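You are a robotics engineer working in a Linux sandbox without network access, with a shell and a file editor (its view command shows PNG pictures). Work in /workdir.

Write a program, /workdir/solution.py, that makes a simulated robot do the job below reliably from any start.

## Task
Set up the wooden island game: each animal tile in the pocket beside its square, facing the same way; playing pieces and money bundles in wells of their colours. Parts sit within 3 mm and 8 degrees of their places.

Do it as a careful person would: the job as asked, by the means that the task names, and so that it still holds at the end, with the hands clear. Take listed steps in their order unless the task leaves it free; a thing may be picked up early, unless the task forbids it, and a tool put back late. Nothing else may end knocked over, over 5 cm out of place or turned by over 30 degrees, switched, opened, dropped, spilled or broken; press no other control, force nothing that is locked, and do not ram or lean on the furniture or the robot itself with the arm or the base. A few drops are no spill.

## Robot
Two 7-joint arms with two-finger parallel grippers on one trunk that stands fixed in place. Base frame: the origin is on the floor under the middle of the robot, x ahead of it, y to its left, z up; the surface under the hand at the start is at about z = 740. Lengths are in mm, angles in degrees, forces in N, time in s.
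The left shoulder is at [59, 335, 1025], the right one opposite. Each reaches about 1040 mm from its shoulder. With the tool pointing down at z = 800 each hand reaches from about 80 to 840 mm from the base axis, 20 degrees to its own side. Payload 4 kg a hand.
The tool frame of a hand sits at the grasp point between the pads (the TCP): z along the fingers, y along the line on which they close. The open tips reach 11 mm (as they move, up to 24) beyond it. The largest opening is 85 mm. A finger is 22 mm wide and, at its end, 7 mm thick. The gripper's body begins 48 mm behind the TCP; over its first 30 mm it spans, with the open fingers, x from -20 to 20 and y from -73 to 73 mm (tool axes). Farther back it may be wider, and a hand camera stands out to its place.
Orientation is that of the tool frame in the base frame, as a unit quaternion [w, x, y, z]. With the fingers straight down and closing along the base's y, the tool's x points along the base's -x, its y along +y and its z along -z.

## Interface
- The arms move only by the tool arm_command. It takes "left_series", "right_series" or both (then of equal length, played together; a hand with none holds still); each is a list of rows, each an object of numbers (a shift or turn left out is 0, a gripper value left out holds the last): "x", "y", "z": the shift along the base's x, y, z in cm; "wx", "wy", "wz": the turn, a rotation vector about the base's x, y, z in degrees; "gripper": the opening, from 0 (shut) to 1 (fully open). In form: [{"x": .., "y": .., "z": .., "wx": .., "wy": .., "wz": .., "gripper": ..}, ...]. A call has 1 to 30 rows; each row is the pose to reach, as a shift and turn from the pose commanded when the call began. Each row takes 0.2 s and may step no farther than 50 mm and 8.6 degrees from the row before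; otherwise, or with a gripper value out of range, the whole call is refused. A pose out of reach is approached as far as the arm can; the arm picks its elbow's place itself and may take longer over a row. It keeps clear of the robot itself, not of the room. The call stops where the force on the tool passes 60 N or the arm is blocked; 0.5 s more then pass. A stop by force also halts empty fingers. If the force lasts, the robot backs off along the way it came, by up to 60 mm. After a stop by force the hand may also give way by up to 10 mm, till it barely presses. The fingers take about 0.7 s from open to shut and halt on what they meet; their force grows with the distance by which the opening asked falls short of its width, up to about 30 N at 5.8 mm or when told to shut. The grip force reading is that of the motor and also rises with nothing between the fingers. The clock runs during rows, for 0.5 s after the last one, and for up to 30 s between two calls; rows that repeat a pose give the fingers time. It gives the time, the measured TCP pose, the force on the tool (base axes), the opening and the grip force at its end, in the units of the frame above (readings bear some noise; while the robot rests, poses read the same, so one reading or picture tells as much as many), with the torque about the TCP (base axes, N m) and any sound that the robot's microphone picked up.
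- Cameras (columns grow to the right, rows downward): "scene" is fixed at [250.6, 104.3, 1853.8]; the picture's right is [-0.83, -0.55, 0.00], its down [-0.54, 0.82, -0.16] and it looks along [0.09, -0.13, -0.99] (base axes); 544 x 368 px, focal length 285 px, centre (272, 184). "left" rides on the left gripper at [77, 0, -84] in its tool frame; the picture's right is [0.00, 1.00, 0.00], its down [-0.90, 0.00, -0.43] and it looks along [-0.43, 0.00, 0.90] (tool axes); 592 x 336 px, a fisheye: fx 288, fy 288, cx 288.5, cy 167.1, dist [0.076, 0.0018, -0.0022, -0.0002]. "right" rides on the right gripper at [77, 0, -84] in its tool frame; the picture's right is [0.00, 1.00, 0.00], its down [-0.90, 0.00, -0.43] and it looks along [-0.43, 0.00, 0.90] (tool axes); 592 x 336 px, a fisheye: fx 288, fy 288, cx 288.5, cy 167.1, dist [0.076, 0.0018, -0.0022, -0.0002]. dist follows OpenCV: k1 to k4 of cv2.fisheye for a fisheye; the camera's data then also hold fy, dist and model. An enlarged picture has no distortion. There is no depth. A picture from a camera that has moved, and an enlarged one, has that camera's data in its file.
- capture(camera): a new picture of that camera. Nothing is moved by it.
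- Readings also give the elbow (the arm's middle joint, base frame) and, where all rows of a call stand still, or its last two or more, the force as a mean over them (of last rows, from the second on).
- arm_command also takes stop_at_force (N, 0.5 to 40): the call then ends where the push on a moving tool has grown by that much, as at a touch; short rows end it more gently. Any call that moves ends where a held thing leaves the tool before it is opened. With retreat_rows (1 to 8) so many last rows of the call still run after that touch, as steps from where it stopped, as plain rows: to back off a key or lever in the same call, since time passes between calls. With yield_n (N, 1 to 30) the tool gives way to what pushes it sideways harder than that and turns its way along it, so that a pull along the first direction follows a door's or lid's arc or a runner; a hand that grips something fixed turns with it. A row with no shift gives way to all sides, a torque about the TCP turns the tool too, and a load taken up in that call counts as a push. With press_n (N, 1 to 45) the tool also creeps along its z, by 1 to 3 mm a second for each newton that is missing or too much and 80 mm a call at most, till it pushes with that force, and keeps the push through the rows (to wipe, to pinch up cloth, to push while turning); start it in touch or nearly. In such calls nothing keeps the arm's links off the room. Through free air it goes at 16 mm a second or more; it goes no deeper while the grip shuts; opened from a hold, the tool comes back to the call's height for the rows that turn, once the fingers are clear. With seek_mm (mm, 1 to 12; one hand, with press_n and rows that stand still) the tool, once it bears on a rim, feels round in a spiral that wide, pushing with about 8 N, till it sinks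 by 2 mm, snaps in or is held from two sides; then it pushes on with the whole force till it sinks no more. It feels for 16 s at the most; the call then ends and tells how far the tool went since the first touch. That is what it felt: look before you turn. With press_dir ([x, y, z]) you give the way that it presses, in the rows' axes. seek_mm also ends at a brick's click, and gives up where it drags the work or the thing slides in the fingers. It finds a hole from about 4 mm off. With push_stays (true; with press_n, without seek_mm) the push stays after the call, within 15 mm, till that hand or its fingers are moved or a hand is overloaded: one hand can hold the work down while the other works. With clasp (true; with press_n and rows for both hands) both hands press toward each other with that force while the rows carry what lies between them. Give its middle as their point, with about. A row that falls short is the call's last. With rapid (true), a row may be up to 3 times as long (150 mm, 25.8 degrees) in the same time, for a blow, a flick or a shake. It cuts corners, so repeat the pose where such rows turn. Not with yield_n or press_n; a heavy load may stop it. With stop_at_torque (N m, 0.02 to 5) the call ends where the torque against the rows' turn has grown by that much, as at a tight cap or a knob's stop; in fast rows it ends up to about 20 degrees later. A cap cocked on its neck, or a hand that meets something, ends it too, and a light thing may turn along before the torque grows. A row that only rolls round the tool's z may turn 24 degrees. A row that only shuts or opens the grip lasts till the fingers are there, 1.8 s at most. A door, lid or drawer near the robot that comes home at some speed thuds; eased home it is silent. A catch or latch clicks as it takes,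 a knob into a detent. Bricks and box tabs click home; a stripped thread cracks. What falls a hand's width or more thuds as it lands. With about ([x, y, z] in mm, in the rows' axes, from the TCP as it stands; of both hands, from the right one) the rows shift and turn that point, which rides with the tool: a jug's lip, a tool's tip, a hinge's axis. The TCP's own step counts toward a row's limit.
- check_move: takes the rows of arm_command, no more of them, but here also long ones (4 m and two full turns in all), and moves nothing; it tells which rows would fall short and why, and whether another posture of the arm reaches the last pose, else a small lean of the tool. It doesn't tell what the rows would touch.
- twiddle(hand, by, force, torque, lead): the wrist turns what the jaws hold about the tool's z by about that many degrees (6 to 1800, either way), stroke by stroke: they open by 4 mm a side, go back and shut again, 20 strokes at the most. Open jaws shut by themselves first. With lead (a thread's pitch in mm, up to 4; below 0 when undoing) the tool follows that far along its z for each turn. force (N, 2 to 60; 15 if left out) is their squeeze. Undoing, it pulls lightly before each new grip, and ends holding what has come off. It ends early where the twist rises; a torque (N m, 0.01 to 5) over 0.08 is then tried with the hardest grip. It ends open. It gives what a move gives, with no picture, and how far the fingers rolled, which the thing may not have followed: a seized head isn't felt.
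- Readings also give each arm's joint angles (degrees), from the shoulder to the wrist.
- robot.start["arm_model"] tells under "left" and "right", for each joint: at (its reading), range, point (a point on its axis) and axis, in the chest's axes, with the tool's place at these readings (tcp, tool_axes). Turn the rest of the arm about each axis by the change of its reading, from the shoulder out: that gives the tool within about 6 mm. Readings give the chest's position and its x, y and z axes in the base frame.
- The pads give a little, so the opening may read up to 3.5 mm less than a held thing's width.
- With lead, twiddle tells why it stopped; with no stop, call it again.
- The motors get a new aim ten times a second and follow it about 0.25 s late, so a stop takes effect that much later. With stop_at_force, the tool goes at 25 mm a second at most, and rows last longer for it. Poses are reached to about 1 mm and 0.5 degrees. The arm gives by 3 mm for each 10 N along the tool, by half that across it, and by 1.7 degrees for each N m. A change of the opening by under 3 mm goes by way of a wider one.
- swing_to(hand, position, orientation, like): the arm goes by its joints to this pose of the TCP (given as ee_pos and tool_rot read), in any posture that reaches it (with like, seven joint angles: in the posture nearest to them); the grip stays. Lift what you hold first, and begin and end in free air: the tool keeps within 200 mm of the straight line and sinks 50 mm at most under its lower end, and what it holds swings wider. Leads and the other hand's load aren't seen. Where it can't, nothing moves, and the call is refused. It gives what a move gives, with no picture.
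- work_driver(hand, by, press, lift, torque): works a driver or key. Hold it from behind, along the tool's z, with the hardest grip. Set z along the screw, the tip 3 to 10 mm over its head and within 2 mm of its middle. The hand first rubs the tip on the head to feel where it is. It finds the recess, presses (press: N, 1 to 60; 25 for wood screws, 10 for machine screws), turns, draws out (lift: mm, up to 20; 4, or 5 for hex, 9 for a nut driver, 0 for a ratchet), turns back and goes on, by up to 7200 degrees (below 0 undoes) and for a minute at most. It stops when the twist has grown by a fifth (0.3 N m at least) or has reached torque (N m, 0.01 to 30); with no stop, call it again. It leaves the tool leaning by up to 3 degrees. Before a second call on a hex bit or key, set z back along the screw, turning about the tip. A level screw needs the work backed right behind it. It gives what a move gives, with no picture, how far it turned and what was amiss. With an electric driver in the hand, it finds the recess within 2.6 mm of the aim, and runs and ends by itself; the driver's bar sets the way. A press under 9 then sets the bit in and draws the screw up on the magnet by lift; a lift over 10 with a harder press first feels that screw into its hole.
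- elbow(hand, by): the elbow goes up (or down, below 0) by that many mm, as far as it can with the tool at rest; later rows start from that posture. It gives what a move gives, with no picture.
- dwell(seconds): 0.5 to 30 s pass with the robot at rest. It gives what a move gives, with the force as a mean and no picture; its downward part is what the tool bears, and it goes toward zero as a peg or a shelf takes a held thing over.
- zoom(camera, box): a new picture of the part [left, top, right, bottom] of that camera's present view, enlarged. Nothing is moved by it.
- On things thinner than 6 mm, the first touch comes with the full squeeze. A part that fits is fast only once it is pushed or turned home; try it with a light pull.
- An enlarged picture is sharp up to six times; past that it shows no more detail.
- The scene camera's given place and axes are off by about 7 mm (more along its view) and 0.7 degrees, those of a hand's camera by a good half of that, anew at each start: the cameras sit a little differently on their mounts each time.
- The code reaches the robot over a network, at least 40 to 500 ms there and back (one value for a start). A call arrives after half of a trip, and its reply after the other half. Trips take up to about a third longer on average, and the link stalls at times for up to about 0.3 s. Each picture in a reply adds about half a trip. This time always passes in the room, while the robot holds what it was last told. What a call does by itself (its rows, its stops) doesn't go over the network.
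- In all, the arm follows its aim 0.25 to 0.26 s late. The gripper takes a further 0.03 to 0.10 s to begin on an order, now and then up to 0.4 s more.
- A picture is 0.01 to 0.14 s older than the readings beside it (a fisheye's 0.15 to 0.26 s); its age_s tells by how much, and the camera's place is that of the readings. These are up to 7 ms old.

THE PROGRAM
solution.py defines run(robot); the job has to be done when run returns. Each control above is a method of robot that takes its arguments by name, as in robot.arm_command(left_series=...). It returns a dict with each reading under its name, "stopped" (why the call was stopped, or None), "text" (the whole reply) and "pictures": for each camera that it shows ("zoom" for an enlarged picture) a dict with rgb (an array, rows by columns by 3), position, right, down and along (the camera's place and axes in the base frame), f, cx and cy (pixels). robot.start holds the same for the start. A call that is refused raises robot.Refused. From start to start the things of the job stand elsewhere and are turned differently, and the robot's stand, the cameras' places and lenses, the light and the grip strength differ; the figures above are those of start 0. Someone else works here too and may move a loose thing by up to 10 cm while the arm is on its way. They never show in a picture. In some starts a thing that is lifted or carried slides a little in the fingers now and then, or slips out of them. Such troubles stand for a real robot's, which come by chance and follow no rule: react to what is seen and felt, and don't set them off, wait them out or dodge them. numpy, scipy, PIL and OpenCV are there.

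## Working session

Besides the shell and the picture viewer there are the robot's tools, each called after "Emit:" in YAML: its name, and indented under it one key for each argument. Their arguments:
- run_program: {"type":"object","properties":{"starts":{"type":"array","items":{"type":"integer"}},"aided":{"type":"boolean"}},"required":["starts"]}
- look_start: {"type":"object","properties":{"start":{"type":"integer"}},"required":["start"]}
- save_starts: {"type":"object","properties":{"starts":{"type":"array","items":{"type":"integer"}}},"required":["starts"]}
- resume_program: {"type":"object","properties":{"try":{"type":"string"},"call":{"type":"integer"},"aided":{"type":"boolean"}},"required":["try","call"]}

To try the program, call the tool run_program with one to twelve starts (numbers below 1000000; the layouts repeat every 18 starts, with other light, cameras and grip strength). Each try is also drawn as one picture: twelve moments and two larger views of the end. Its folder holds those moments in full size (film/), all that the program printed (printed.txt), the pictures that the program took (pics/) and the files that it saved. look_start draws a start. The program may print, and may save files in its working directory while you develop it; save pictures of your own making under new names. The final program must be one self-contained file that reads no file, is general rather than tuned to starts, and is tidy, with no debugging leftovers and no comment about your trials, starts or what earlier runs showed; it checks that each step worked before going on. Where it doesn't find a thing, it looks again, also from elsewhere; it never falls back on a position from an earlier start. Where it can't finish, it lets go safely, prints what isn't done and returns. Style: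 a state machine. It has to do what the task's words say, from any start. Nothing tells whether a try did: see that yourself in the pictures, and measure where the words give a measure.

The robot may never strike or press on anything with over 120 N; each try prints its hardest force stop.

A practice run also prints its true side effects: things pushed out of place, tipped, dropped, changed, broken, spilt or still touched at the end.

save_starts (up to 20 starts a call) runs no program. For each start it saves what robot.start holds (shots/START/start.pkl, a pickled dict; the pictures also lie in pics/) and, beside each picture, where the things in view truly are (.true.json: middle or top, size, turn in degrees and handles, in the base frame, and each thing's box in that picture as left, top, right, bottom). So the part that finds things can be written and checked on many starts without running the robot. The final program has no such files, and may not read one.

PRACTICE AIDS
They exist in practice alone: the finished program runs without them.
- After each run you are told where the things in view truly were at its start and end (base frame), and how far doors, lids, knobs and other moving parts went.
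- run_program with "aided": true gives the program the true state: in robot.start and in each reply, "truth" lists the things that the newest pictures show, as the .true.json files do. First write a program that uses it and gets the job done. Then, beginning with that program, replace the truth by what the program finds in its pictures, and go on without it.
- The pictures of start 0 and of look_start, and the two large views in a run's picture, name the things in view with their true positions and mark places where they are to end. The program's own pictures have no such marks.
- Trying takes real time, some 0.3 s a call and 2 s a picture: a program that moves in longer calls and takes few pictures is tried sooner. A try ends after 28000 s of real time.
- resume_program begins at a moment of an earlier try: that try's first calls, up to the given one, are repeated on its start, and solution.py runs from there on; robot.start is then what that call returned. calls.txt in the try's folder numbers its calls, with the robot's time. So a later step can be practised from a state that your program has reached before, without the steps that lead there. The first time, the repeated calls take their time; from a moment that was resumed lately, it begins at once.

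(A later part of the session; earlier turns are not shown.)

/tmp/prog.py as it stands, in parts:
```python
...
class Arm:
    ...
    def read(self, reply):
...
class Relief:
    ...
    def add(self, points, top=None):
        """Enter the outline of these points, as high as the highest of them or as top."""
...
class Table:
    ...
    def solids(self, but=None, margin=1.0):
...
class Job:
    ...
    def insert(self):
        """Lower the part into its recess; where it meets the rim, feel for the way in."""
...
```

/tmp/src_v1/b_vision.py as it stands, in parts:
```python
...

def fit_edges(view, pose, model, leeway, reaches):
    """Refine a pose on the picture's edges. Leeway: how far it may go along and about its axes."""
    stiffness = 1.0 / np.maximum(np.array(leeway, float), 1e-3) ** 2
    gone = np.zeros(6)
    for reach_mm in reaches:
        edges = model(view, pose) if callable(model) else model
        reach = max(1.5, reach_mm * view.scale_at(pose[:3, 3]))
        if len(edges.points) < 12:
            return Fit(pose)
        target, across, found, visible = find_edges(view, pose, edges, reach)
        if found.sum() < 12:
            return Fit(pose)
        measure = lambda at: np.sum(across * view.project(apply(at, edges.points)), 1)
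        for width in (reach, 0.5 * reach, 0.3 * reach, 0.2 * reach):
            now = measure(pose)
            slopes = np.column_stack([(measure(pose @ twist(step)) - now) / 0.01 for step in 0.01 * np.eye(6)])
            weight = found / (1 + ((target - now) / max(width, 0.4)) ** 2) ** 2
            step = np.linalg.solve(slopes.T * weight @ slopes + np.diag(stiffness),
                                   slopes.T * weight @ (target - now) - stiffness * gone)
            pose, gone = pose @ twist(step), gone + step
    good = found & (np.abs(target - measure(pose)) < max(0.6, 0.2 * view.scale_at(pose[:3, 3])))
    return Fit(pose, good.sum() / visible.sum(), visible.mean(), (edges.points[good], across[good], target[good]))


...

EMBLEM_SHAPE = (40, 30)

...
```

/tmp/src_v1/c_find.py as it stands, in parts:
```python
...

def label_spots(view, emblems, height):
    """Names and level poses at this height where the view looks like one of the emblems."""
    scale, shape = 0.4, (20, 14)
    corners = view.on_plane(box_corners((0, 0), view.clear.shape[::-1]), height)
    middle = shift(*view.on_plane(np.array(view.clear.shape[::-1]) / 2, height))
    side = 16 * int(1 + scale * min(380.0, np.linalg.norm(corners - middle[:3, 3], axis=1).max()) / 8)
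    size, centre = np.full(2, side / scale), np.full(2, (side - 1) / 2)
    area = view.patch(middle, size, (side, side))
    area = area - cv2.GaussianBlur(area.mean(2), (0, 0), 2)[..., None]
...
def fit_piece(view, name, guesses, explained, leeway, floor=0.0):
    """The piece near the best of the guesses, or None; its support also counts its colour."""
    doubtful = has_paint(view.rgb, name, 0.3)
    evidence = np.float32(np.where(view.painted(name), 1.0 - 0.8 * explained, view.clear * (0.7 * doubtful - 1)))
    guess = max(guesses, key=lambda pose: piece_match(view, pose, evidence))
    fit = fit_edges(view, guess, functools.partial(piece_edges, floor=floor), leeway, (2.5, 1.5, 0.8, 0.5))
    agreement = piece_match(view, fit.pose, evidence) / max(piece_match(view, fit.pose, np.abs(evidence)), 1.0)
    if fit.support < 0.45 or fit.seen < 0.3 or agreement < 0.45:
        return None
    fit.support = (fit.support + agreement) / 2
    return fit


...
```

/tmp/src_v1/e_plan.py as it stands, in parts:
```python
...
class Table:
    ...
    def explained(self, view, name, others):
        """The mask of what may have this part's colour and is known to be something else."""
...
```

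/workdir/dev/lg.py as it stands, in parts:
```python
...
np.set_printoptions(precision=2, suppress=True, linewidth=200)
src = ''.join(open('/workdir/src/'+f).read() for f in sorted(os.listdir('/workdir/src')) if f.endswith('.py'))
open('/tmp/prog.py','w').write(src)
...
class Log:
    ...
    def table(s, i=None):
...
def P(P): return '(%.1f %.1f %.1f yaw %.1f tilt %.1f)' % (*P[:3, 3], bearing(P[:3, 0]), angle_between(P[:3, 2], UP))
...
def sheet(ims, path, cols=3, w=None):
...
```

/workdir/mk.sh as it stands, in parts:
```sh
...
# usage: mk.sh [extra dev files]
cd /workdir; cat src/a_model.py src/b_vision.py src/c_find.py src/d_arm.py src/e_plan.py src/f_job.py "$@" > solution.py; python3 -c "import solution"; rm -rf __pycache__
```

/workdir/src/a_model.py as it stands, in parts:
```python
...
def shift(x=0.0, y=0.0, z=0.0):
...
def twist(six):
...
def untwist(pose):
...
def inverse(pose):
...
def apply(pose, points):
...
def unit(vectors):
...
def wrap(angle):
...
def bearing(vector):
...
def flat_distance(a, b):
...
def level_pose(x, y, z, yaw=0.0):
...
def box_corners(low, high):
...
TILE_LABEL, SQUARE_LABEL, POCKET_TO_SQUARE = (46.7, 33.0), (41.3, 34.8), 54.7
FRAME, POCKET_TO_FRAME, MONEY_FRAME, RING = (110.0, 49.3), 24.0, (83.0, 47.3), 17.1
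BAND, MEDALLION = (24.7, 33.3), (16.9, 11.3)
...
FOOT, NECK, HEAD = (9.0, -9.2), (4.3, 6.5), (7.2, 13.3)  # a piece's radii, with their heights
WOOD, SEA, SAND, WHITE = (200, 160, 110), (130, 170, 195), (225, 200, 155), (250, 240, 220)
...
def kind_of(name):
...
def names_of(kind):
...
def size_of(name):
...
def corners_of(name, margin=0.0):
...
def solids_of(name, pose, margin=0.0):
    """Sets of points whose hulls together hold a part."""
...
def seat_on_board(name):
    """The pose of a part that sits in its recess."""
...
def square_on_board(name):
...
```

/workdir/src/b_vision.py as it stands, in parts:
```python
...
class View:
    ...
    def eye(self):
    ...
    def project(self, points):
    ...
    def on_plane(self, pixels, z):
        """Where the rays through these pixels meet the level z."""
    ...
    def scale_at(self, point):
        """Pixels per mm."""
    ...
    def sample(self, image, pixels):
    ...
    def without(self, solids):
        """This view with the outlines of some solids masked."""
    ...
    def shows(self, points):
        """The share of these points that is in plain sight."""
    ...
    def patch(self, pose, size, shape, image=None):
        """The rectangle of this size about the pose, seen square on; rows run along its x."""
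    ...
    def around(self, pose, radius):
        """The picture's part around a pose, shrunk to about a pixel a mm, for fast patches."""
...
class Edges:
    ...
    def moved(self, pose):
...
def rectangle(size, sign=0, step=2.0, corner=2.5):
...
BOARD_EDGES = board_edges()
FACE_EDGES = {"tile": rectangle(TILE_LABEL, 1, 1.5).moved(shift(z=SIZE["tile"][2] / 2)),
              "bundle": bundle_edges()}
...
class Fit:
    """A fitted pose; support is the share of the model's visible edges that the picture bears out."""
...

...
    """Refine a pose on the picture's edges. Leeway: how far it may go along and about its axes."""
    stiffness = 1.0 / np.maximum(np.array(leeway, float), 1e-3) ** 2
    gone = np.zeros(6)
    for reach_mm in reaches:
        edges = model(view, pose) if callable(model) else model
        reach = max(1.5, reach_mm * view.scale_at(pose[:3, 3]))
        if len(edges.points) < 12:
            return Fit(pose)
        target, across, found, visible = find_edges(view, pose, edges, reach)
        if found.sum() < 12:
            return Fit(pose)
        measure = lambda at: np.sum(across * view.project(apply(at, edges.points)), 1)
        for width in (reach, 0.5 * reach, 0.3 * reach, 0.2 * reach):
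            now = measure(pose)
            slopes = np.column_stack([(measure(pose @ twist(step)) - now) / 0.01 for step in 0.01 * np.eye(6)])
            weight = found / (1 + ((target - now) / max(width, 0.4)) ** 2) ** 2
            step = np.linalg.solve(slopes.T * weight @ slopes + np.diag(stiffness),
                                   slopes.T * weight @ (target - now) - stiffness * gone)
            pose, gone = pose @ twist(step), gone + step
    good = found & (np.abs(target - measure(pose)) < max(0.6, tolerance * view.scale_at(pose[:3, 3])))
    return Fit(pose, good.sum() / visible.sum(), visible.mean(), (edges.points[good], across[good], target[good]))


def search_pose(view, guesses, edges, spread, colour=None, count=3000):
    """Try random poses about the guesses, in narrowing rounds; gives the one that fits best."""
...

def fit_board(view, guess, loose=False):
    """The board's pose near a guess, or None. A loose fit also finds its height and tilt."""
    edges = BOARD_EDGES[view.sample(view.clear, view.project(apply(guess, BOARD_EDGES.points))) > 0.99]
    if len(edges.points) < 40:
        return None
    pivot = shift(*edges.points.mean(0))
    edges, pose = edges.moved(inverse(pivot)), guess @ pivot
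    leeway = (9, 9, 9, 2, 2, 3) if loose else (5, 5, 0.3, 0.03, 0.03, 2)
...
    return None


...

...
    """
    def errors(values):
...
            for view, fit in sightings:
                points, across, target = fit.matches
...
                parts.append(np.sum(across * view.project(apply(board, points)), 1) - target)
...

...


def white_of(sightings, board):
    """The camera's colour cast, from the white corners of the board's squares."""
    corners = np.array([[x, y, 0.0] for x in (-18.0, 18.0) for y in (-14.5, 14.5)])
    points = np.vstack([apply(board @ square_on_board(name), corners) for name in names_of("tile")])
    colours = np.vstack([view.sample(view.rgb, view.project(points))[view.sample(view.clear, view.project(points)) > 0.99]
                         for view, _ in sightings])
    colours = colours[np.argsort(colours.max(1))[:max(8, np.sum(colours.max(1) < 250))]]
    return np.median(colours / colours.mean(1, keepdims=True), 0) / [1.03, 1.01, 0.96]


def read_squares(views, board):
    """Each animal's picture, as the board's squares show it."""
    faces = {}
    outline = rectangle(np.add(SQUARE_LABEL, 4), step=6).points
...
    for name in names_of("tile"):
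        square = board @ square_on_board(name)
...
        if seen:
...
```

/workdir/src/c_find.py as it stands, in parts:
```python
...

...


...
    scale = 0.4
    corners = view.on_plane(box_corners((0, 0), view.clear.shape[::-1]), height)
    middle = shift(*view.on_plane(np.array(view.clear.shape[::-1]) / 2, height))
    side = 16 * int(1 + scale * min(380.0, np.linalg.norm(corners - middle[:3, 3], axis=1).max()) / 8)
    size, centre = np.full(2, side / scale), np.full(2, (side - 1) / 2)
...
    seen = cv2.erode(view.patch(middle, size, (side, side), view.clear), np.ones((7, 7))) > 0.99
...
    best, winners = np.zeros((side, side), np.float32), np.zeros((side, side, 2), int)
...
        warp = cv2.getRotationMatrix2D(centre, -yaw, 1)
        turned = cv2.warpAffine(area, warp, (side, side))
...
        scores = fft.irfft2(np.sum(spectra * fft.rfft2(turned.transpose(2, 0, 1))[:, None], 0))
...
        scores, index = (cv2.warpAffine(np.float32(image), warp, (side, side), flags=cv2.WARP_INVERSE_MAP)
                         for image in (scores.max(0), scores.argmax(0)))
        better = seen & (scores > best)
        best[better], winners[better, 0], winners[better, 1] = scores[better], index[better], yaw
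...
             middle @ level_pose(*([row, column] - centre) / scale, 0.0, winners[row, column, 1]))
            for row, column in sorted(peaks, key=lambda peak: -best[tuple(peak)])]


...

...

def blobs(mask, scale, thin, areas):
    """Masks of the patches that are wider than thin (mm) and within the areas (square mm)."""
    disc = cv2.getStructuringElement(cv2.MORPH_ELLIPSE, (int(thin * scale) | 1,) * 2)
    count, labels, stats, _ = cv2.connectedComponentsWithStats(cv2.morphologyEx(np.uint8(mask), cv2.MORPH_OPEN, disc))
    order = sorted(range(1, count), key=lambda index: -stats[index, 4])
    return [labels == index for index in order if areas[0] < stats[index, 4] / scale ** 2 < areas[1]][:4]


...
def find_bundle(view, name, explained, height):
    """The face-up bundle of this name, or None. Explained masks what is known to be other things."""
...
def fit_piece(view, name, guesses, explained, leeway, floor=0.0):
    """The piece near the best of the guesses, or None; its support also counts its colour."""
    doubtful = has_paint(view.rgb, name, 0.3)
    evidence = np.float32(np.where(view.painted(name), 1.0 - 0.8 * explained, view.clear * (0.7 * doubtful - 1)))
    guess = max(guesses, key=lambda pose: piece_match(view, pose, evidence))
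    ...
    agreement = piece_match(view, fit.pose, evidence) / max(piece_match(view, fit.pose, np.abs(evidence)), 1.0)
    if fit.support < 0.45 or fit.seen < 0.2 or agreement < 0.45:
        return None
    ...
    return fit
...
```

View /workdir/pics/s1.png

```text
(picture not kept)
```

```bash
cd /workdir; cp -r src /tmp/src_v1; python3 - <<'EOF'
import re
def sub(path, old, new):
    s=open(path).read(); assert s.count(old)==1,(path,old[:60],s.count(old)); open(path,'w').write(s.replace(old,new))
def between(path, a, b, new):
    s=open(path).read(); i=s.index(a); j=s.index(b,i) if b else len(s); open(path,'w').write(s[:i]+new+s[j:])
A,B,C='src/a_model.py','src/b_vision.py','src/c_find.py'
sub(A,'''BAND, MEDALLION = (24.7, 33.3), (16.9, 11.3)
''','''BAND, MEDALLION = (24.7, 33.3), (16.9, 11.3)
FACE = {"tile": (44, 31), "bundle": (68, 33)}  # the part of a printed face that is compared
''')
sub(B,'def fit_edges(view, pose, model, leeway, reaches):','def fit_edges(view, pose, model, leeway, reaches, tolerance=0.25):')
sub(B,'max(0.6, 0.2 * view.scale_at(pose[:3, 3])))','max(0.6, tolerance * view.scale_at(pose[:3, 3])))')
between(B,'def fit_board(','def white_of(','''def fit_board(view, guess, loose=False):
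    """The board's pose near a guess, or None. A loose fit also finds its height and tilt."""
    edges = BOARD_EDGES[view.sample(view.clear, view.project(apply(guess, BOARD_EDGES.points))) > 0.99]
    if len(edges.points) < 40:
        return None
    pivot = shift(*edges.points.mean(0))
    edges, pose = edges.moved(inverse(pivot)), guess @ pivot
    leeway = (9, 9, 9, 2, 2, 3) if loose else (5, 5, 0.3, 0.03, 0.03, 2)
    for spread in [(3, 3, 3, 0.5, 0.5, 1.2)] if loose else [None, (5, 5, 0, 0, 0, 1.5)]:
        start = search_pose(view, [pose], edges, spread) if spread else pose
        fit = fit_edges(view, start, edges, leeway, (2.2, 1.2, 0.9), 0.6)
        if fit.support > 0.72:
            frames = fit_edges(view, fit.pose, edges[edges.sign <= 0], np.minimum(leeway, 0.3), (0.8,), 0.6)
            best = frames if frames.support > 0.6 else fit
            points, across, target = best.matches
            return Fit(best.pose @ inverse(pivot), fit.support, fit.seen, (apply(pivot, points), across, target))
    return None


def calibrate(*cameras):
    """The cameras' true places on their mounts, the board's pose and the error in pixels.

    Each camera comes as a list of its views of the board, each with its fit.
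    """
    def errors(values):
        board, mounts, parts = level_pose(*values[:4]), values[4:].reshape(-1, 6), []
        for mount, sightings in zip(mounts, cameras):
            for view, fit in sightings:
                points, across, target = fit.matches
                view.pose = view.given @ twist(mount)
                parts.append(np.sum(across * view.project(apply(board, points)), 1) - target)
        return np.concatenate(parts + list(mounts / [5, 5, 5, 0.5, 0.5, 0.5]))

    first = cameras[0][0][1].pose
    start = np.r_[first[:3, 3], bearing(first[:3, 0]), np.zeros(6 * len(cameras))]
    values = least_squares(errors, start, loss="soft_l1").x
    return [twist(mount) for mount in values[4:].reshape(-1, 6)], level_pose(*values[:4]), np.std(errors(values))


''')
between(B,'EMBLEM_SHAPE = (40, 30)',None,'''def read_squares(views, board):
    """Each animal's picture, as the board's squares show it."""
    faces = {}
    outline = rectangle(np.add(SQUARE_LABEL, 4), step=6).points
    size = np.multiply(FACE["tile"], SQUARE_LABEL) / TILE_LABEL
    for name in names_of("tile"):
        square = board @ square_on_board(name)
        seen = [view.patch(square, size, FACE["tile"]) for view in views if view.shows(apply(square, outline)) > 0.999]
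        if seen:
            faces[name] = np.median([face - face.mean((0, 1)) for face in seen], 0)
    return faces


''')
between(C,'def label_spots(','def blobs(','''def whitened(log):
    """A coarse picture, taken relative to the brightest that lies near each pixel."""
    return log - cv2.GaussianBlur(cv2.dilate(log.mean(2), np.ones((7, 7))), (0, 0), 2)[..., None]


def face_spots(view, faces, height):
    """Names and level poses at this height where the view looks like one of the faces, the likeliest first."""
    scale = 0.4
    corners = view.on_plane(box_corners((0, 0), view.clear.shape[::-1]), height)
    middle = shift(*view.on_plane(np.array(view.clear.shape[::-1]) / 2, height))
    side = 16 * int(1 + scale * min(380.0, np.linalg.norm(corners - middle[:3, 3], axis=1).max()) / 8)
    size, centre = np.full(2, side / scale), np.full(2, (side - 1) / 2)
    area = cv2.GaussianBlur(whitened(view.patch(middle, size, (side, side))), (0, 0), 0.5)
    seen = cv2.erode(view.patch(middle, size, (side, side), view.clear), np.ones((7, 7))) > 0.99
    small = [cv2.resize(face, None, fx=scale, fy=scale, interpolation=cv2.INTER_AREA) for face in faces.values()]
    small = np.array([cv2.GaussianBlur(whitened(face), (0, 0), 0.8) for face in small])
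    window = small.shape[2:0:-1]
    small = unit((small - small.mean((1, 2), keepdims=True)).reshape(len(small), -1)).reshape(small.shape)
    spectra = np.conj(fft.rfft2(small.transpose(3, 0, 1, 2), (side, side)))
    best, winners = np.zeros((side, side), np.float32), np.zeros((side, side, 2), int)
    for yaw in range(0, 360, 12):
        warp = cv2.getRotationMatrix2D(centre, -yaw, 1)
        turned = cv2.warpAffine(area, warp, (side, side))
        mean, square = (cv2.blur(image, window, anchor=(0, 0)) for image in (turned, turned ** 2))
        scores = fft.irfft2(np.sum(spectra * fft.rfft2(turned.transpose(2, 0, 1))[:, None], 0))
        scores /= np.sqrt(((square - mean ** 2).sum(2) + 0.004) * np.prod(window))
        warp[:, 2] -= (np.array(window) - 1) / 2
        scores, index = (cv2.warpAffine(np.float32(image), warp, (side, side), flags=cv2.WARP_INVERSE_MAP)
                         for image in (scores.max(0), scores.argmax(0)))
        better = seen & (scores > best)
        best[better], winners[better, 0], winners[better, 1] = scores[better], index[better], yaw
    peaks = np.argwhere((best >= cv2.dilate(best, np.ones((11, 11)))) & (best > 0.66))
    return [(list(faces)[winners[row, column, 0]],
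             middle @ level_pose(*([row, column] - centre) / scale, 0.0, winners[row, column, 1]))
            for row, column in sorted(peaks, key=lambda peak: -best[tuple(peak)])]


def face_seen(view, name, pose):
    """The picture on the face of a tile or bundle that has this pose."""
    return view.patch(pose @ shift(z=size_of(name)[2] / 2), FACE[kind_of(name)], FACE[kind_of(name)])


def emblem(face, blur=0.8):
    """A face without its shading, as a unit vector for comparing."""
    face = cv2.GaussianBlur(face, (0, 0), blur) - cv2.GaussianBlur(face.mean(2), (0, 0), 5)[..., None]
    return unit((face - face.mean((0, 1))).ravel())


def fit_face(view, name, face, guess, leeway=(9, 9, 9, 15, 15, 15)):
    """The tile or bundle with this face near a guess, or None; its support is its likeness."""
    crop, pose, gone = view.around(guess, 70.0), guess, np.zeros(6)
    stiffness = 0.003 / np.array(leeway) ** 2
    for blur in (2.2, 0.8):
        goal, seen = emblem(face, blur), lambda at: emblem(face_seen(crop, name, at), blur)
        for _ in range(6):
            now = seen(pose)
            slopes = np.column_stack([seen(pose @ twist(step)) - now for step in 0.4 * np.eye(6)]) / 0.4
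            step = np.linalg.solve(slopes.T @ slopes + np.diag(stiffness), slopes.T @ (goal - now) - stiffness * gone)
            pose, gone = pose @ twist(step), gone + step
            if np.abs(step).max() < 0.08:
                break
        if now @ goal < 0.6:
            return None
    tile = kind_of(name) == "tile"
    fit = fit_edges(view, pose, FACE_EDGES[kind_of(name)], np.minimum(leeway, 5 if tile else 0.3),
                    (1.2, 0.8, 0.5) if tile else (0.5,))
    likeness = float(emblem(face_seen(view, name, fit.pose)) @ goal)
    return replace(fit, support=likeness) if fit.support > 0.55 and fit.seen > 0.5 and likeness > 0.7 else None


def find_faces(view, faces, height, decoys=()):
    """The face-up parts of one kind, by name, with their faces near this height; decoys are points to skip."""
    found, tried = {}, []
    for name, spot in face_spots(view, faces, height):
        if name in found and found[name].support > 0.93 or tried.count(name) > 2 or len(tried) > 16:
            continue
        if all(flat_distance(view.on_plane(view.project(decoy), height), spot[:3, 3]) > 12 for decoy in decoys):
            tried.append(name)
            fit = fit_face(view, name, faces[name], spot @ shift(z=-size_of(name)[2] / 2))
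            if fit:
                seen = emblem(face_seen(view, name, fit.pose))
                fit.support, name = max((float(seen @ emblem(face)), name) for name, face in faces.items())
                if fit.support > found.get(name, Fit(None, 0.8)).support:
                    found[name] = fit
    return found


''')
sub(C,"fit.seen < 0.3 or","fit.seen < 0.2 or")
EOF
cat > /tmp/a.py <<'EOF'
sys_path=__import__('sys').path.insert(0,'/workdir/dev')
from lg import *
import time
L=Log(9); T=L.table()
V=[L.view(i) for i in range(44)]
faces=read_squares(V[:14],T.board); names=list(faces)
E=np.array([emblem(f) for f in faces.values()]); S=E@E.T; np.fill_diagonal(S,0); print('cross',S.max(1))
tr=L.recs[20]['truth']; dec=[(T.board@square_on_board(n))[:3,3] for n in names]
miss=[];errs=[];t0=time.time();sup=[]
for i,v in enumerate(V):
    f=find_faces(v,faces,T.level+19,dec)
    for n in names:
        c=np.array(tr[n]['centre'],float)
        if n in f:
            e=f[n].pose[:3,3]-c; errs.append(e); sup.append(f[n].support)
            if np.abs(e).max()>8 or abs(wrap(bearing(f[n].pose[:3,0])-tr[n]['yaw']-90))>3: print('bad',i,n,e,f[n].support)
        elif v.shows(c+box_corners((-27,-27,6),(27,27,7)))>0.99: miss.append((i,n))
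print(len(errs),miss,np.std(errs,0),np.mean(errs,0),np.percentile(sup,[0,10,50]),(time.time()-t0)/44)
print('in hand / seat')
for i in [45,50,55,59,62,65,68,71,76,79,82,86,89,92,95,98,101,104,107,118]:
    v=L.view(i); r=v.rec; n=r['name']; g=v.tool@r['held']
    out=[]
    for lee in ((9,9,9,15,15,15),(3,3,2,4,4,2)):
        f=fit_face(v,n,faces[n],g,lee); out.append(f and (untwist(inverse(g)@f.pose),'%.2f'%f.support))
    t=L.table(i); b=fit_board(v.without(t.solids(n)+solids_of(n,g,2.0)),T.board)
    print(i,n[:8],*out[1],'| board',b and (untwist(inverse(T.board)@b.pose)[[0,1,2,5]],'%.2f'%b.support))
EOF
python3 /tmp/a.py
```

```text
cross [0.88 0.62 0.57 0.57 0.59 0.52 0.5  0.88 0.57 0.49 0.59 0.62]
72 [] [0.94 0.97 1.35] [ 0.23 -0.19  1.96] [0.94 0.96 0.98] 1.6632011424411426
in hand / seat
45 black he [ 0.7   0.11 -0.45  0.43 -0.39  0.41] 0.88 | board (array([ 0.89, -0.06, -0.17,  0.25]), '0.92')
50 beige cr [-0.26 -0.21  0.34 -0.22  0.14  0.16] 0.92 | board (array([-0.02,  0.74,  0.02, -0.13]), '0.91')
55 beige cr [-0.41  1.01  0.13  0.15 -0.52  0.21] 0.92 | board (array([ 0.18,  0.82,  0.12, -0.15]), '0.92')
59 beige cr [-0.48  0.35  0.45 -0.22 -0.14  0.08] 0.92 | board (array([ 0.02,  0.83,  0.29, -0.16]), '0.92')
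62 purple s [-0.76  2.5   2.71  2.22 -0.5   0.45] 0.86 | board (array([ 0.03, -0.38, -0.31,  0.13]), '0.99')
65 blue wha [ 0.06 -0.38 -0.7  -0.08 -0.02  0.02] 0.96 | board (array([ 0.12,  0.13, -0.23,  0.14]), '1.00')
68 orange c [ 0.12  0.48  0.   -0.64 -0.23 -0.06] 0.91 | board (array([ 0.04,  0.33,  0.07, -0.13]), '1.00')
71 grey her [-0.17 -0.52 -0.23 -0.11 -0.08 -0.02] 0.89 | board (array([ 0.71,  0.45,  0.34, -0.18]), '0.94')
76 green tu [ 0.07 -0.8  -0.47 -0.02 -0.06  0.14] 0.95 | board (array([ 0.05, -0.28, -0.16,  0.14]), '1.00')
79 yellow f [-0.74  0.3  -0.45 -0.08 -0.04 -0.07] 0.88 | board (array([-0.37, -0.48, -0.39,  0.15]), '1.00')
82 red beet [-0.29  1.1  -0.74  0.15  0.31  0.15] 0.88 | board (array([ 0.12, -0.67, -0.26,  0.14]), '0.89')
86 pink mot [ 0.07  0.24  0.05 -0.05 -0.21 -0.06] 0.94 | board (array([-0.29,  0.14,  0.19, -0.18]), '0.99')
89 pink mot [ 0.25  0.15  0.05 -0.15  0.3   0.13] 0.89 | board (array([-1.52, -1.05,  0.11, -0.62]), '0.79')
92 pink mot [ 0.01 -0.2   0.14  0.59 -0.07 -0.34] 0.90 | board (array([ 6.15, -5.53, -0.08, -0.93]), '0.98')
95 pink mot [ 0.5  -0.26 -0.02  0.74  0.13 -0.81] 0.90 | board (array([ 6.48, -5.47,  0.08, -0.93]), '0.97')
98 brown sn [-0.28  0.07 -0.24 -0.18 -0.18 -0.23] 0.92 | board (array([ 6.22, -4.76,  0.45, -0.94]), '0.82')
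101 brown sn [-0.35  0.56  0.09  0.17  0.13 -0.46] 0.92 | board (array([ 6.41, -4.87,  0.42, -0.92]), '0.84')
104 brown sn [-0.36 -0.47 -0.63 -0.68 -0.11 -0.03] 0.92 | board (array([ 6.34, -4.64,  0.25, -0.92]), '0.83')
107 brown sn [-0.57 -0.16 -0.38 -0.31 -0.31 -0.34] 0.92 | board (array([ 6.49, -4.71,  0.31, -0.94]), '0.84')
118 teal sta [-0.02 -0.42 -0.64  0.13  0.01 -0.05] 0.91 | board (array([ 6.84, -4.62,  0.23, -0.94]), '0.99')
```

```bash
cd /workdir; cat > /tmp/a.py <<'EOF'
sys_path=__import__('sys').path.insert(0,'/workdir/dev')
from lg import *
L=Log(9); T=L.table()
V=[L.view(i) for i in range(14)]
faces=read_squares(V,T.board)
ims=[[],[],[],[]]
sh=lambda e: cv2.resize(np.uint8(np.clip(128+e.reshape(44,31,3)*2500,0,255))[::-1,::-1,::-1].copy(),None,fx=6,fy=6,interpolation=cv2.INTER_NEAREST)
for i in [45,50,62,65,71,79,82,86]:
    v=L.view(i); r=v.rec; n=r['name']; g=v.tool@r['held']
    f=fit_edges(v,g,FACE_EDGES['tile'],(3,3,2,4,4,2),(1.2,.8,.5))
    a=emblem(faces[n]); b=emblem(face_seen(v,n,f.pose))
    print(i,untwist(inverse(g)@f.pose),f.support,f.seen,a@b)
    ims[0].append(sh(a)); ims[1].append(sh(b)); ims[2].append(sh(b-a))
    p=v.patch(f.pose@shift(z=6.5),(66,46.5),(264,186),v.rgb*(0.5+0.5*v.clear[...,None])); ims[3].append(np.uint8(np.clip(p*2,0,255))[::-1,::-1,::-1])
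sheet(sum(ims,[]),'pics/s1.png',8)
EOF
python3 /tmp/a.py
```

```text
45 [ 0.65  0.11 -0.37  0.41 -0.34  0.4 ] 1.0 0.6836734693877551 0.8838718
50 [-0.25 -0.27  0.27 -0.28  0.19  0.11] 1.0 0.8469387755102041 0.9173958
62 [-0.02 -0.21 -0.47 -0.11 -0.25  0.23] 1.0 0.7142857142857143 0.8508949
65 [ 0.05 -0.39 -0.7  -0.09 -0.02  0.01] 1.0 0.8877551020408163 0.9594016
71 [-0.27 -0.52 -0.16 -0.06 -0.13 -0.02] 1.0 0.826530612244898 0.8940214
79 [-0.74  0.3  -0.45 -0.05 -0.04 -0.07] 1.0 0.826530612244898 0.88146144
82 [-0.3   1.06 -0.68  0.13  0.33  0.11] 1.0 0.8469387755102041 0.88271457
86 [-0.03  0.24 -0.06 -0.01 -0.12 -0.09] 1.0 0.8367346938775511 0.9402595
```

View /workdir/pics/s1.png

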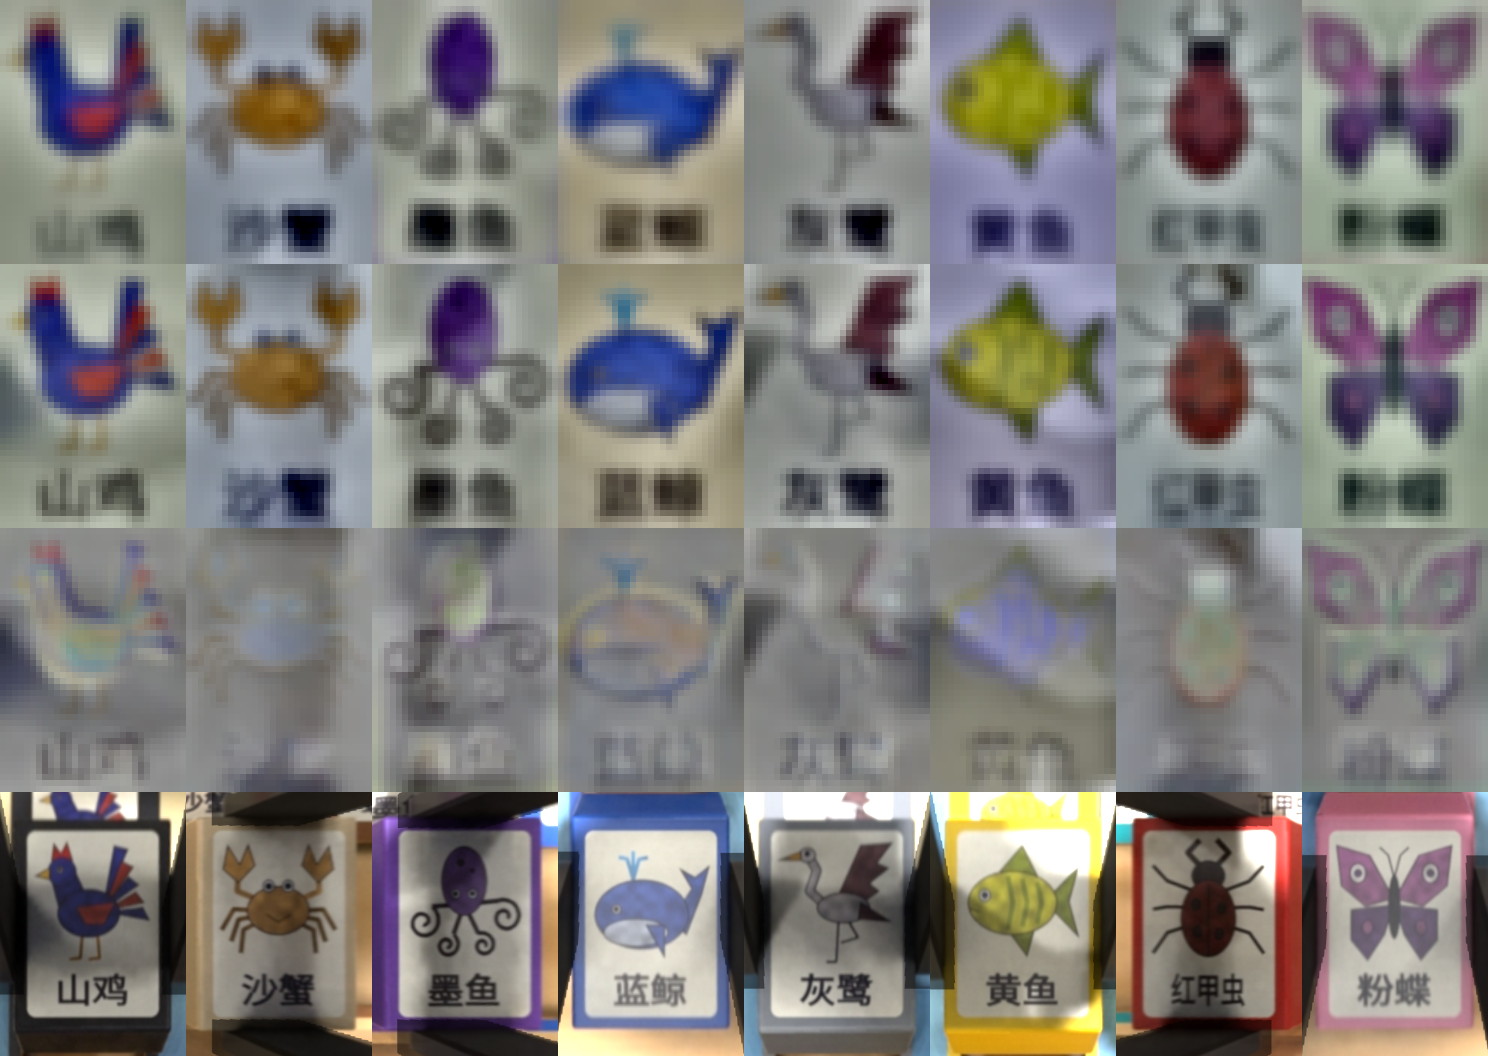

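```bash
cd /workdir; cat > dev/ed.py <<'EOF'
def sub(path, old, new):
    s=open(path).read(); assert s.count(old)==1,(path,old[:60],s.count(old)); open(path,'w').write(s.replace(old,new))
def between(path, a, b, new):
    s=open(path).read(); i=s.index(a); j=s.index(b,i) if b else len(s); open(path,'w').write(s[:i]+new+s[j:])
A,B,C,D,E,F=['/workdir/src/'+n for n in 'a_model.py b_vision.py c_find.py d_arm.py e_plan.py f_job.py'.split()]
S='/workdir/dev/shim.py'
EOF
PYTHONPATH=dev python3 - <<'EOF'
from ed import *
between(C,'def emblem(','def find_faces(','''def emblem(face, blur=0.8):
    """A face without its shading, as a unit vector for comparing."""
    face = cv2.GaussianBlur(face, (0, 0), blur) - cv2.GaussianBlur(face.mean(2), (0, 0), 2.5 * blur)[..., None]
    return unit((face - face.mean((0, 1))).ravel())


def match_face(view, name, face, pose, leeway):
    """The pose near by at which the view looks most like the face."""
    crop, gone, stiffness = view.around(pose, 70.0), np.zeros(6), 0.003 / np.array(leeway) ** 2
    for blur in (2.2, 1.3, 0.8):
        goal, seen = emblem(face, blur), lambda at: emblem(face_seen(crop, name, at), blur)
        for _ in range(6):
            now = seen(pose)
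            slopes = np.column_stack([seen(pose @ twist(step)) - now for step in 0.4 * np.eye(6)]) / 0.4
            step = np.linalg.solve(slopes.T @ slopes + np.diag(stiffness), slopes.T @ (goal - now) - stiffness * gone)
            pose, gone = pose @ twist(step), gone + step
            if np.abs(step).max() < 0.1 * blur:
                break
        if now @ goal < 0.6:
            break
    return pose


def fit_face(view, name, face, guess, leeway=(9, 9, 9, 15, 15, 15)):
    """The tile or bundle with this face near a guess, or None; its support is its likeness."""
    edges, fits = FACE_EDGES[kind_of(name)], []
    matched = match_face(view, name, face, guess, leeway)
    if kind_of(name) == "tile":
        tries = [fit_edges(view, pose, edges, np.minimum(leeway, 5), (1.2, 0.8, 0.5)) for pose in (matched, guess)]
    else:
        tries = [replace(fit_edges(view, matched, edges, np.zeros(6), (0.6,), 0.5), pose=matched)]
    for fit in tries:
        likeness = float(emblem(face_seen(view, name, fit.pose)) @ emblem(face))
        if fit.support > 0.55 and fit.seen > 0.5 and likeness > 0.7:
            fits.append((fit.support * likeness, replace(fit, support=likeness)))
    return max(fits, key=lambda item: item[0], default=(0, None))[1]


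''')
EOF
cat > /tmp/a.py <<'EOF'
sys_path=__import__('sys').path.insert(0,'/workdir/dev')
from lg import *
import time
L=Log(9); T=L.table()
V=[L.view(i) for i in range(24)]
faces=read_squares(V[:14],T.board); names=list(faces)
E=np.array([emblem(f) for f in faces.values()]); S=E@E.T; np.fill_diagonal(S,0); print('cross',S.max(1))
tr=L.recs[20]['truth']; dec=[(T.board@square_on_board(n))[:3,3] for n in names]
miss=[];errs=[];t0=time.time();sup=[]
for i,v in enumerate(V):
    f=find_faces(v,faces,T.level+19,dec)
    for n in names:
        c=np.array(tr[n]['centre'],float)
        if n in f:
            e=f[n].pose[:3,3]-c; errs.append(e); sup.append(f[n].support)
            if np.abs(e).max()>8 or abs(wrap(bearing(f[n].pose[:3,0])-tr[n]['yaw']-90))>3: print('bad',i,n,e,f[n].support)
        elif v.shows(c+box_corners((-27,-27,6),(27,27,7)))>0.99: miss.append((i,n))
print(len(errs),miss,np.std(errs,0),np.mean(errs,0),np.percentile(sup,[0,10,50]),(time.time()-t0)/24)
for i in [45,50,55,62,65,71,79,82,86]:
    v=L.view(i); r=v.rec; n=r['name']; g=v.tool@r['held']; lee=(3,3,2,4,4,2)
    f=fit_face(v,n,faces[n],g,lee)
    print(i,n[:8],untwist(inverse(g)@f.pose),'%.2f'%f.support,untwist(inverse(g)@match_face(v,n,faces[n],g,lee)))
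for i in (163,199,205,211):
    v0=L.view(i-1); n=v0.rec['name']; f0=find_bundle(v0,n,T.explained(v0,n,{}),T.level+22); face=face_seen(v0,n,f0.pose)
    print(n,P(f0.pose),f0.support,f0.seen)
    v=L.view(i); g=v.tool@v.rec['held']; f=fit_face(v,n,face,g,(3,3,2,4,4,2)); print('  hand',f and (untwist(inverse(g)@f.pose),f.support))
    for j in [i+1]+[211,212,213]:
        if j<=i: continue
        v=L.view(j); t=L.table(j); b=fit_board(v.without(t.solids()),T.board); g=b.pose@seat_on_board(n)
        if v.shows(apply(g,corners_of(n)))<.9: continue
        f=fit_face(v,n,face,g); print('  seat',j,f and (untwist(inverse(g)@f.pose),f.support))
EOF
python3 /tmp/a.py
```

```text
cross [0.83 0.34 0.53 0.48 0.42 0.42 0.37 0.83 0.53 0.3  0.5  0.55]
36 [] [0.9  0.83 1.51] [ 0.32 -0.26  1.8 ] [0.92 0.94 0.97] 2.345130910476049
45 black he [ 0.65  0.11 -0.37  0.41 -0.34  0.4 ] 0.91 [ 0.93  0.06 -0.06  2.27  0.3   0.73]
50 beige cr [-0.25 -0.27  0.27 -0.28  0.19  0.11] 0.96 [-0.35  0.17  0.65  0.1  -0.28  0.4 ]
55 beige cr [-0.4   0.99  0.11  0.08 -0.4   0.17] 0.96 [-0.47  1.22  0.29  0.07 -0.43  0.18]
62 purple s [-0.02 -0.21 -0.47 -0.11 -0.25  0.23] 0.86 [-0.19  3.92  4.38  2.94 -1.15  0.47]
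65 blue wha [ 0.06 -0.38 -0.69 -0.08 -0.02  0.03] 0.95 [ 1.38  0.12  1.23  1.46 -1.12  0.27]
71 grey her [-0.27 -0.52 -0.16 -0.06 -0.13 -0.02] 0.90 [ 0.57 -0.17 -1.26 -0.53 -0.29 -0.28]
79 yellow f [-0.72  0.31 -0.47 -0.03 -0.05 -0.06] 0.94 [-0.05  0.48 -0.71  0.79  0.25  0.21]
82 red beet [-0.3   1.06 -0.67  0.14  0.25  0.08] 0.92 [-0.4   1.14 -0.49  1.18 -0.21 -0.35]
86 pink mot [ 0.08  0.24  0.07 -0.04 -0.22 -0.06] 0.91 [ 2.8   0.1   3.74  0.98 -2.01 -0.01]
green money bundle (591.0 -263.2 755.5 yaw -117.5 tilt 0.2) 0.9871794871794872 1.0
  hand None
  seat 164 (array([-0.23,  0.53,  1.02,  1.8 , -1.04,  0.65]), 0.930522084236145)
  seat 211 None
  seat 212 None
  seat 213 (array([-0.26,  0.51,  0.78,  0.9 , -0.05, -0.11]), 0.9431372284889221)
purple money bundle (750.1 -277.6 746.2 yaw 73.1 tilt 0.1) 0.9743589743589743 1.0
  hand (array([-1.99, -0.77, -2.57,  0.18,  2.47,  0.03]), 0.9449142813682556)
  seat 200 (array([ 0.19, -0.37,  0.18,  0.27, -0.76,  0.07]), 0.9805517792701721)
  seat 211 (array([-0.1 , -0.16, -0.21, -2.45,  1.32,  1.09]), 0.7602651715278625)
  seat 212 (array([ 0.03,  0.33, -0.65,  0.39, -0.19, -0.12]), 0.972190260887146)
  seat 213 (array([ 0.09, -0.66, -0.95, -0.8 , -0.78,  0.14]), 0.9695681929588318)
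blue money bundle (676.8 50.2 747.0 yaw 109.7 tilt 0.3) 0.9615384615384616 1.0
  hand (array([ 0.26,  1.13, -0.52,  0.03,  0.44,  0.37]), 0.937869131565094)
  seat 206 (array([-0.12, -0.23, -0.2 ,  0.03,  0.34,  0.77]), 0.9895866513252258)
pink money bundle (565.4 371.1 756.2 yaw -2.6 tilt 0.3) 0.967948717948718 1.0
  hand (array([ 0.36,  1.23, -0.51,  0.3 ,  0.75,  0.76]), 0.8952606320381165)
  seat 212 (array([ 0.36,  0.51, -0.06, -0.05,  0.92,  0.4 ]), 0.9586086869239807)
  seat 212 (array([ 0.36,  0.51, -0.06, -0.05,  0.92,  0.4 ]), 0.9586086869239807)
  seat 213 (array([ 0.36,  0.49, -0.09,  0.46,  0.81, -0.49]), 0.9652561545372009)
```

```bash
cd /workdir; cat > /tmp/b.py <<'EOF'
sys_path=__import__('sys').path.insert(0,'/workdir/dev')
from lg import *
import time
L=Log(9); T=L.table()
faces=read_squares([L.view(i) for i in range(14)],T.board)
G=lambda a,s: cv2.GaussianBlur(a,(0,0),s)
cases=[]
for i in [45,50,55,62,65,68,71,76,79,82,86,92,98,118]:
    v=L.view(i); n=v.rec['name']; g=v.tool@v.rec['held']; cases.append((v,n,fit_edges(v,g,FACE_EDGES['tile'],(3,3,2,4,4,2),(1.2,.8,.5)).pose,'t'))
for i in (163,199,205,211):
    v0=L.view(i-1); n=v0.rec['name']; f0=find_bundle(v0,n,T.explained(v0,n,{}),T.level+22); faces[n]=face_seen(v0,n,f0.pose)
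    v=L.view(i); cases.append((v,n,v.tool@v.rec['held'],'h'))
    for j in sorted({i+1,212,213}):
        v=L.view(j); t=L.table(j); b=fit_board(v.without(t.solids()),T.board); g=b.pose@seat_on_board(n)
        if j>i and v.shows(apply(g,corners_of(n)))>.9: cases.append((v,n,g,'s'))
def mk(k,e,ls):
    def emblem(face, blur=0.8):
        f=G(face,blur)-G(face,k*blur)
        p=G((f**2).sum(2),ls*blur)
        return unit((f/np.sqrt(p+e*p.mean())[...,None]).ravel())
    return emblem
old=emblem
rng=np.random.default_rng(0); pert=[twist(rng.normal(size=6)*[1.5,1.5,1.5,2,2,1]) for c in cases]
for key,fn in [('old',old)]+[((k,e,ls),mk(k,e,ls)) for k,e,ls in ((2,.3,3),(1.6,.3,3),(2.5,.1,3),(2,1,3),(2,100,3))]:
    prog.emblem=fn; E={}
    for (v,n,g,kind),p in zip(cases,pert):
        m=match_face(v,n,faces[n],g@p,(5,5,5,8,8,8)); E.setdefault(kind,[]).append(np.r_[untwist(inverse(g)@m),fn(face_seen(v,n,m))@fn(faces[n])])
    print(key)
    for k,e in E.items(): e=np.array(e); print('  ',k,'rms',np.sqrt((e[:,:6]**2).mean(0)),'max',np.abs(e[:,:6]).max(0),'like %.2f'%e[:,6].min())
EOF
python3 /tmp/b.py
```

```text
old
   t rms [1.72 1.53 2.71 1.9  1.45 0.46] max [3.78 4.66 5.28 4.7  2.99 0.88] like 0.85
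   h rms [2.27 5.77 5.5  6.66 2.47 4.04] max [ 3.57 11.41  9.94  9.68  3.88  8.08] like 0.30
   s rms [0.3  1.43 2.06 2.84 0.59 0.27] max [0.55 4.13 5.95 6.23 1.14 0.71] like 0.80
(2, 0.3, 3)
   t rms [1.37 1.33 2.22 1.43 1.18 0.36] max [3.27 3.81 4.49 3.36 2.51 0.66] like 0.81
   h rms [0.39 4.22 4.19 4.72 3.44 2.57] max [0.56 7.42 5.99 8.14 6.65 3.64] like 0.22
   s rms [0.65 2.79 4.03 9.13 2.02 0.7 ] max [ 1.57  7.48 11.14 25.23  4.77  1.76] like 0.41
(1.6, 0.3, 3)
   t rms [1.4  1.43 2.33 1.58 1.21 0.4 ] max [3.46 4.08 4.81 3.64 2.57 0.63] like 0.76
   h rms [0.44 3.66 3.82 4.52 2.42 2.21] max [0.73 5.79 6.07 8.55 4.28 3.88] like 0.29
   s rms [0.6  2.87 4.2  8.7  1.84 0.52] max [ 1.45  8.16 12.09 24.11  4.79  0.94] like 0.35
(2.5, 0.1, 3)
   t rms [1.46 1.36 2.29 1.45 1.34 0.46] max [3.1  3.91 4.57 3.45 2.42 0.96] like 0.80
   h rms [0.36 4.24 4.15 5.59 4.44 4.07] max [0.48 7.77 6.23 8.71 8.05 6.05] like 0.32
   s rms [0.88 3.14 4.52 9.88 5.27 1.24] max [ 2.21  7.37 10.83 26.75 12.8   2.55] like 0.45
(2, 1, 3)
   t rms [1.37 1.48 2.34 1.64 1.19 0.42] max [3.31 4.15 4.84 3.81 2.43 0.75] like 0.81
   h rms [0.37 3.78 3.69 4.54 4.71 3.5 ] max [0.49 6.88 5.4  7.88 9.32 5.87] like 0.15
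   s rms [0.7  2.68 3.89 6.81 2.93 1.86] max [ 1.7   7.4  11.1  18.41  7.92  5.33] like 0.53
(2, 100, 3)
   t rms [1.39 1.63 2.49 1.93 1.25 0.5 ] max [3.37 4.73 5.41 4.77 2.3  1.14] like 0.78
   h rms [2.11 6.17 5.74 7.27 1.61 2.55] max [ 3.52 12.04 10.19 11.52  2.59  5.07] like 0.04
   s rms [0.48 2.02 2.8  5.3  1.6  0.83] max [ 1.13  5.4   7.88 13.9   3.05  1.83] like 0.71
```

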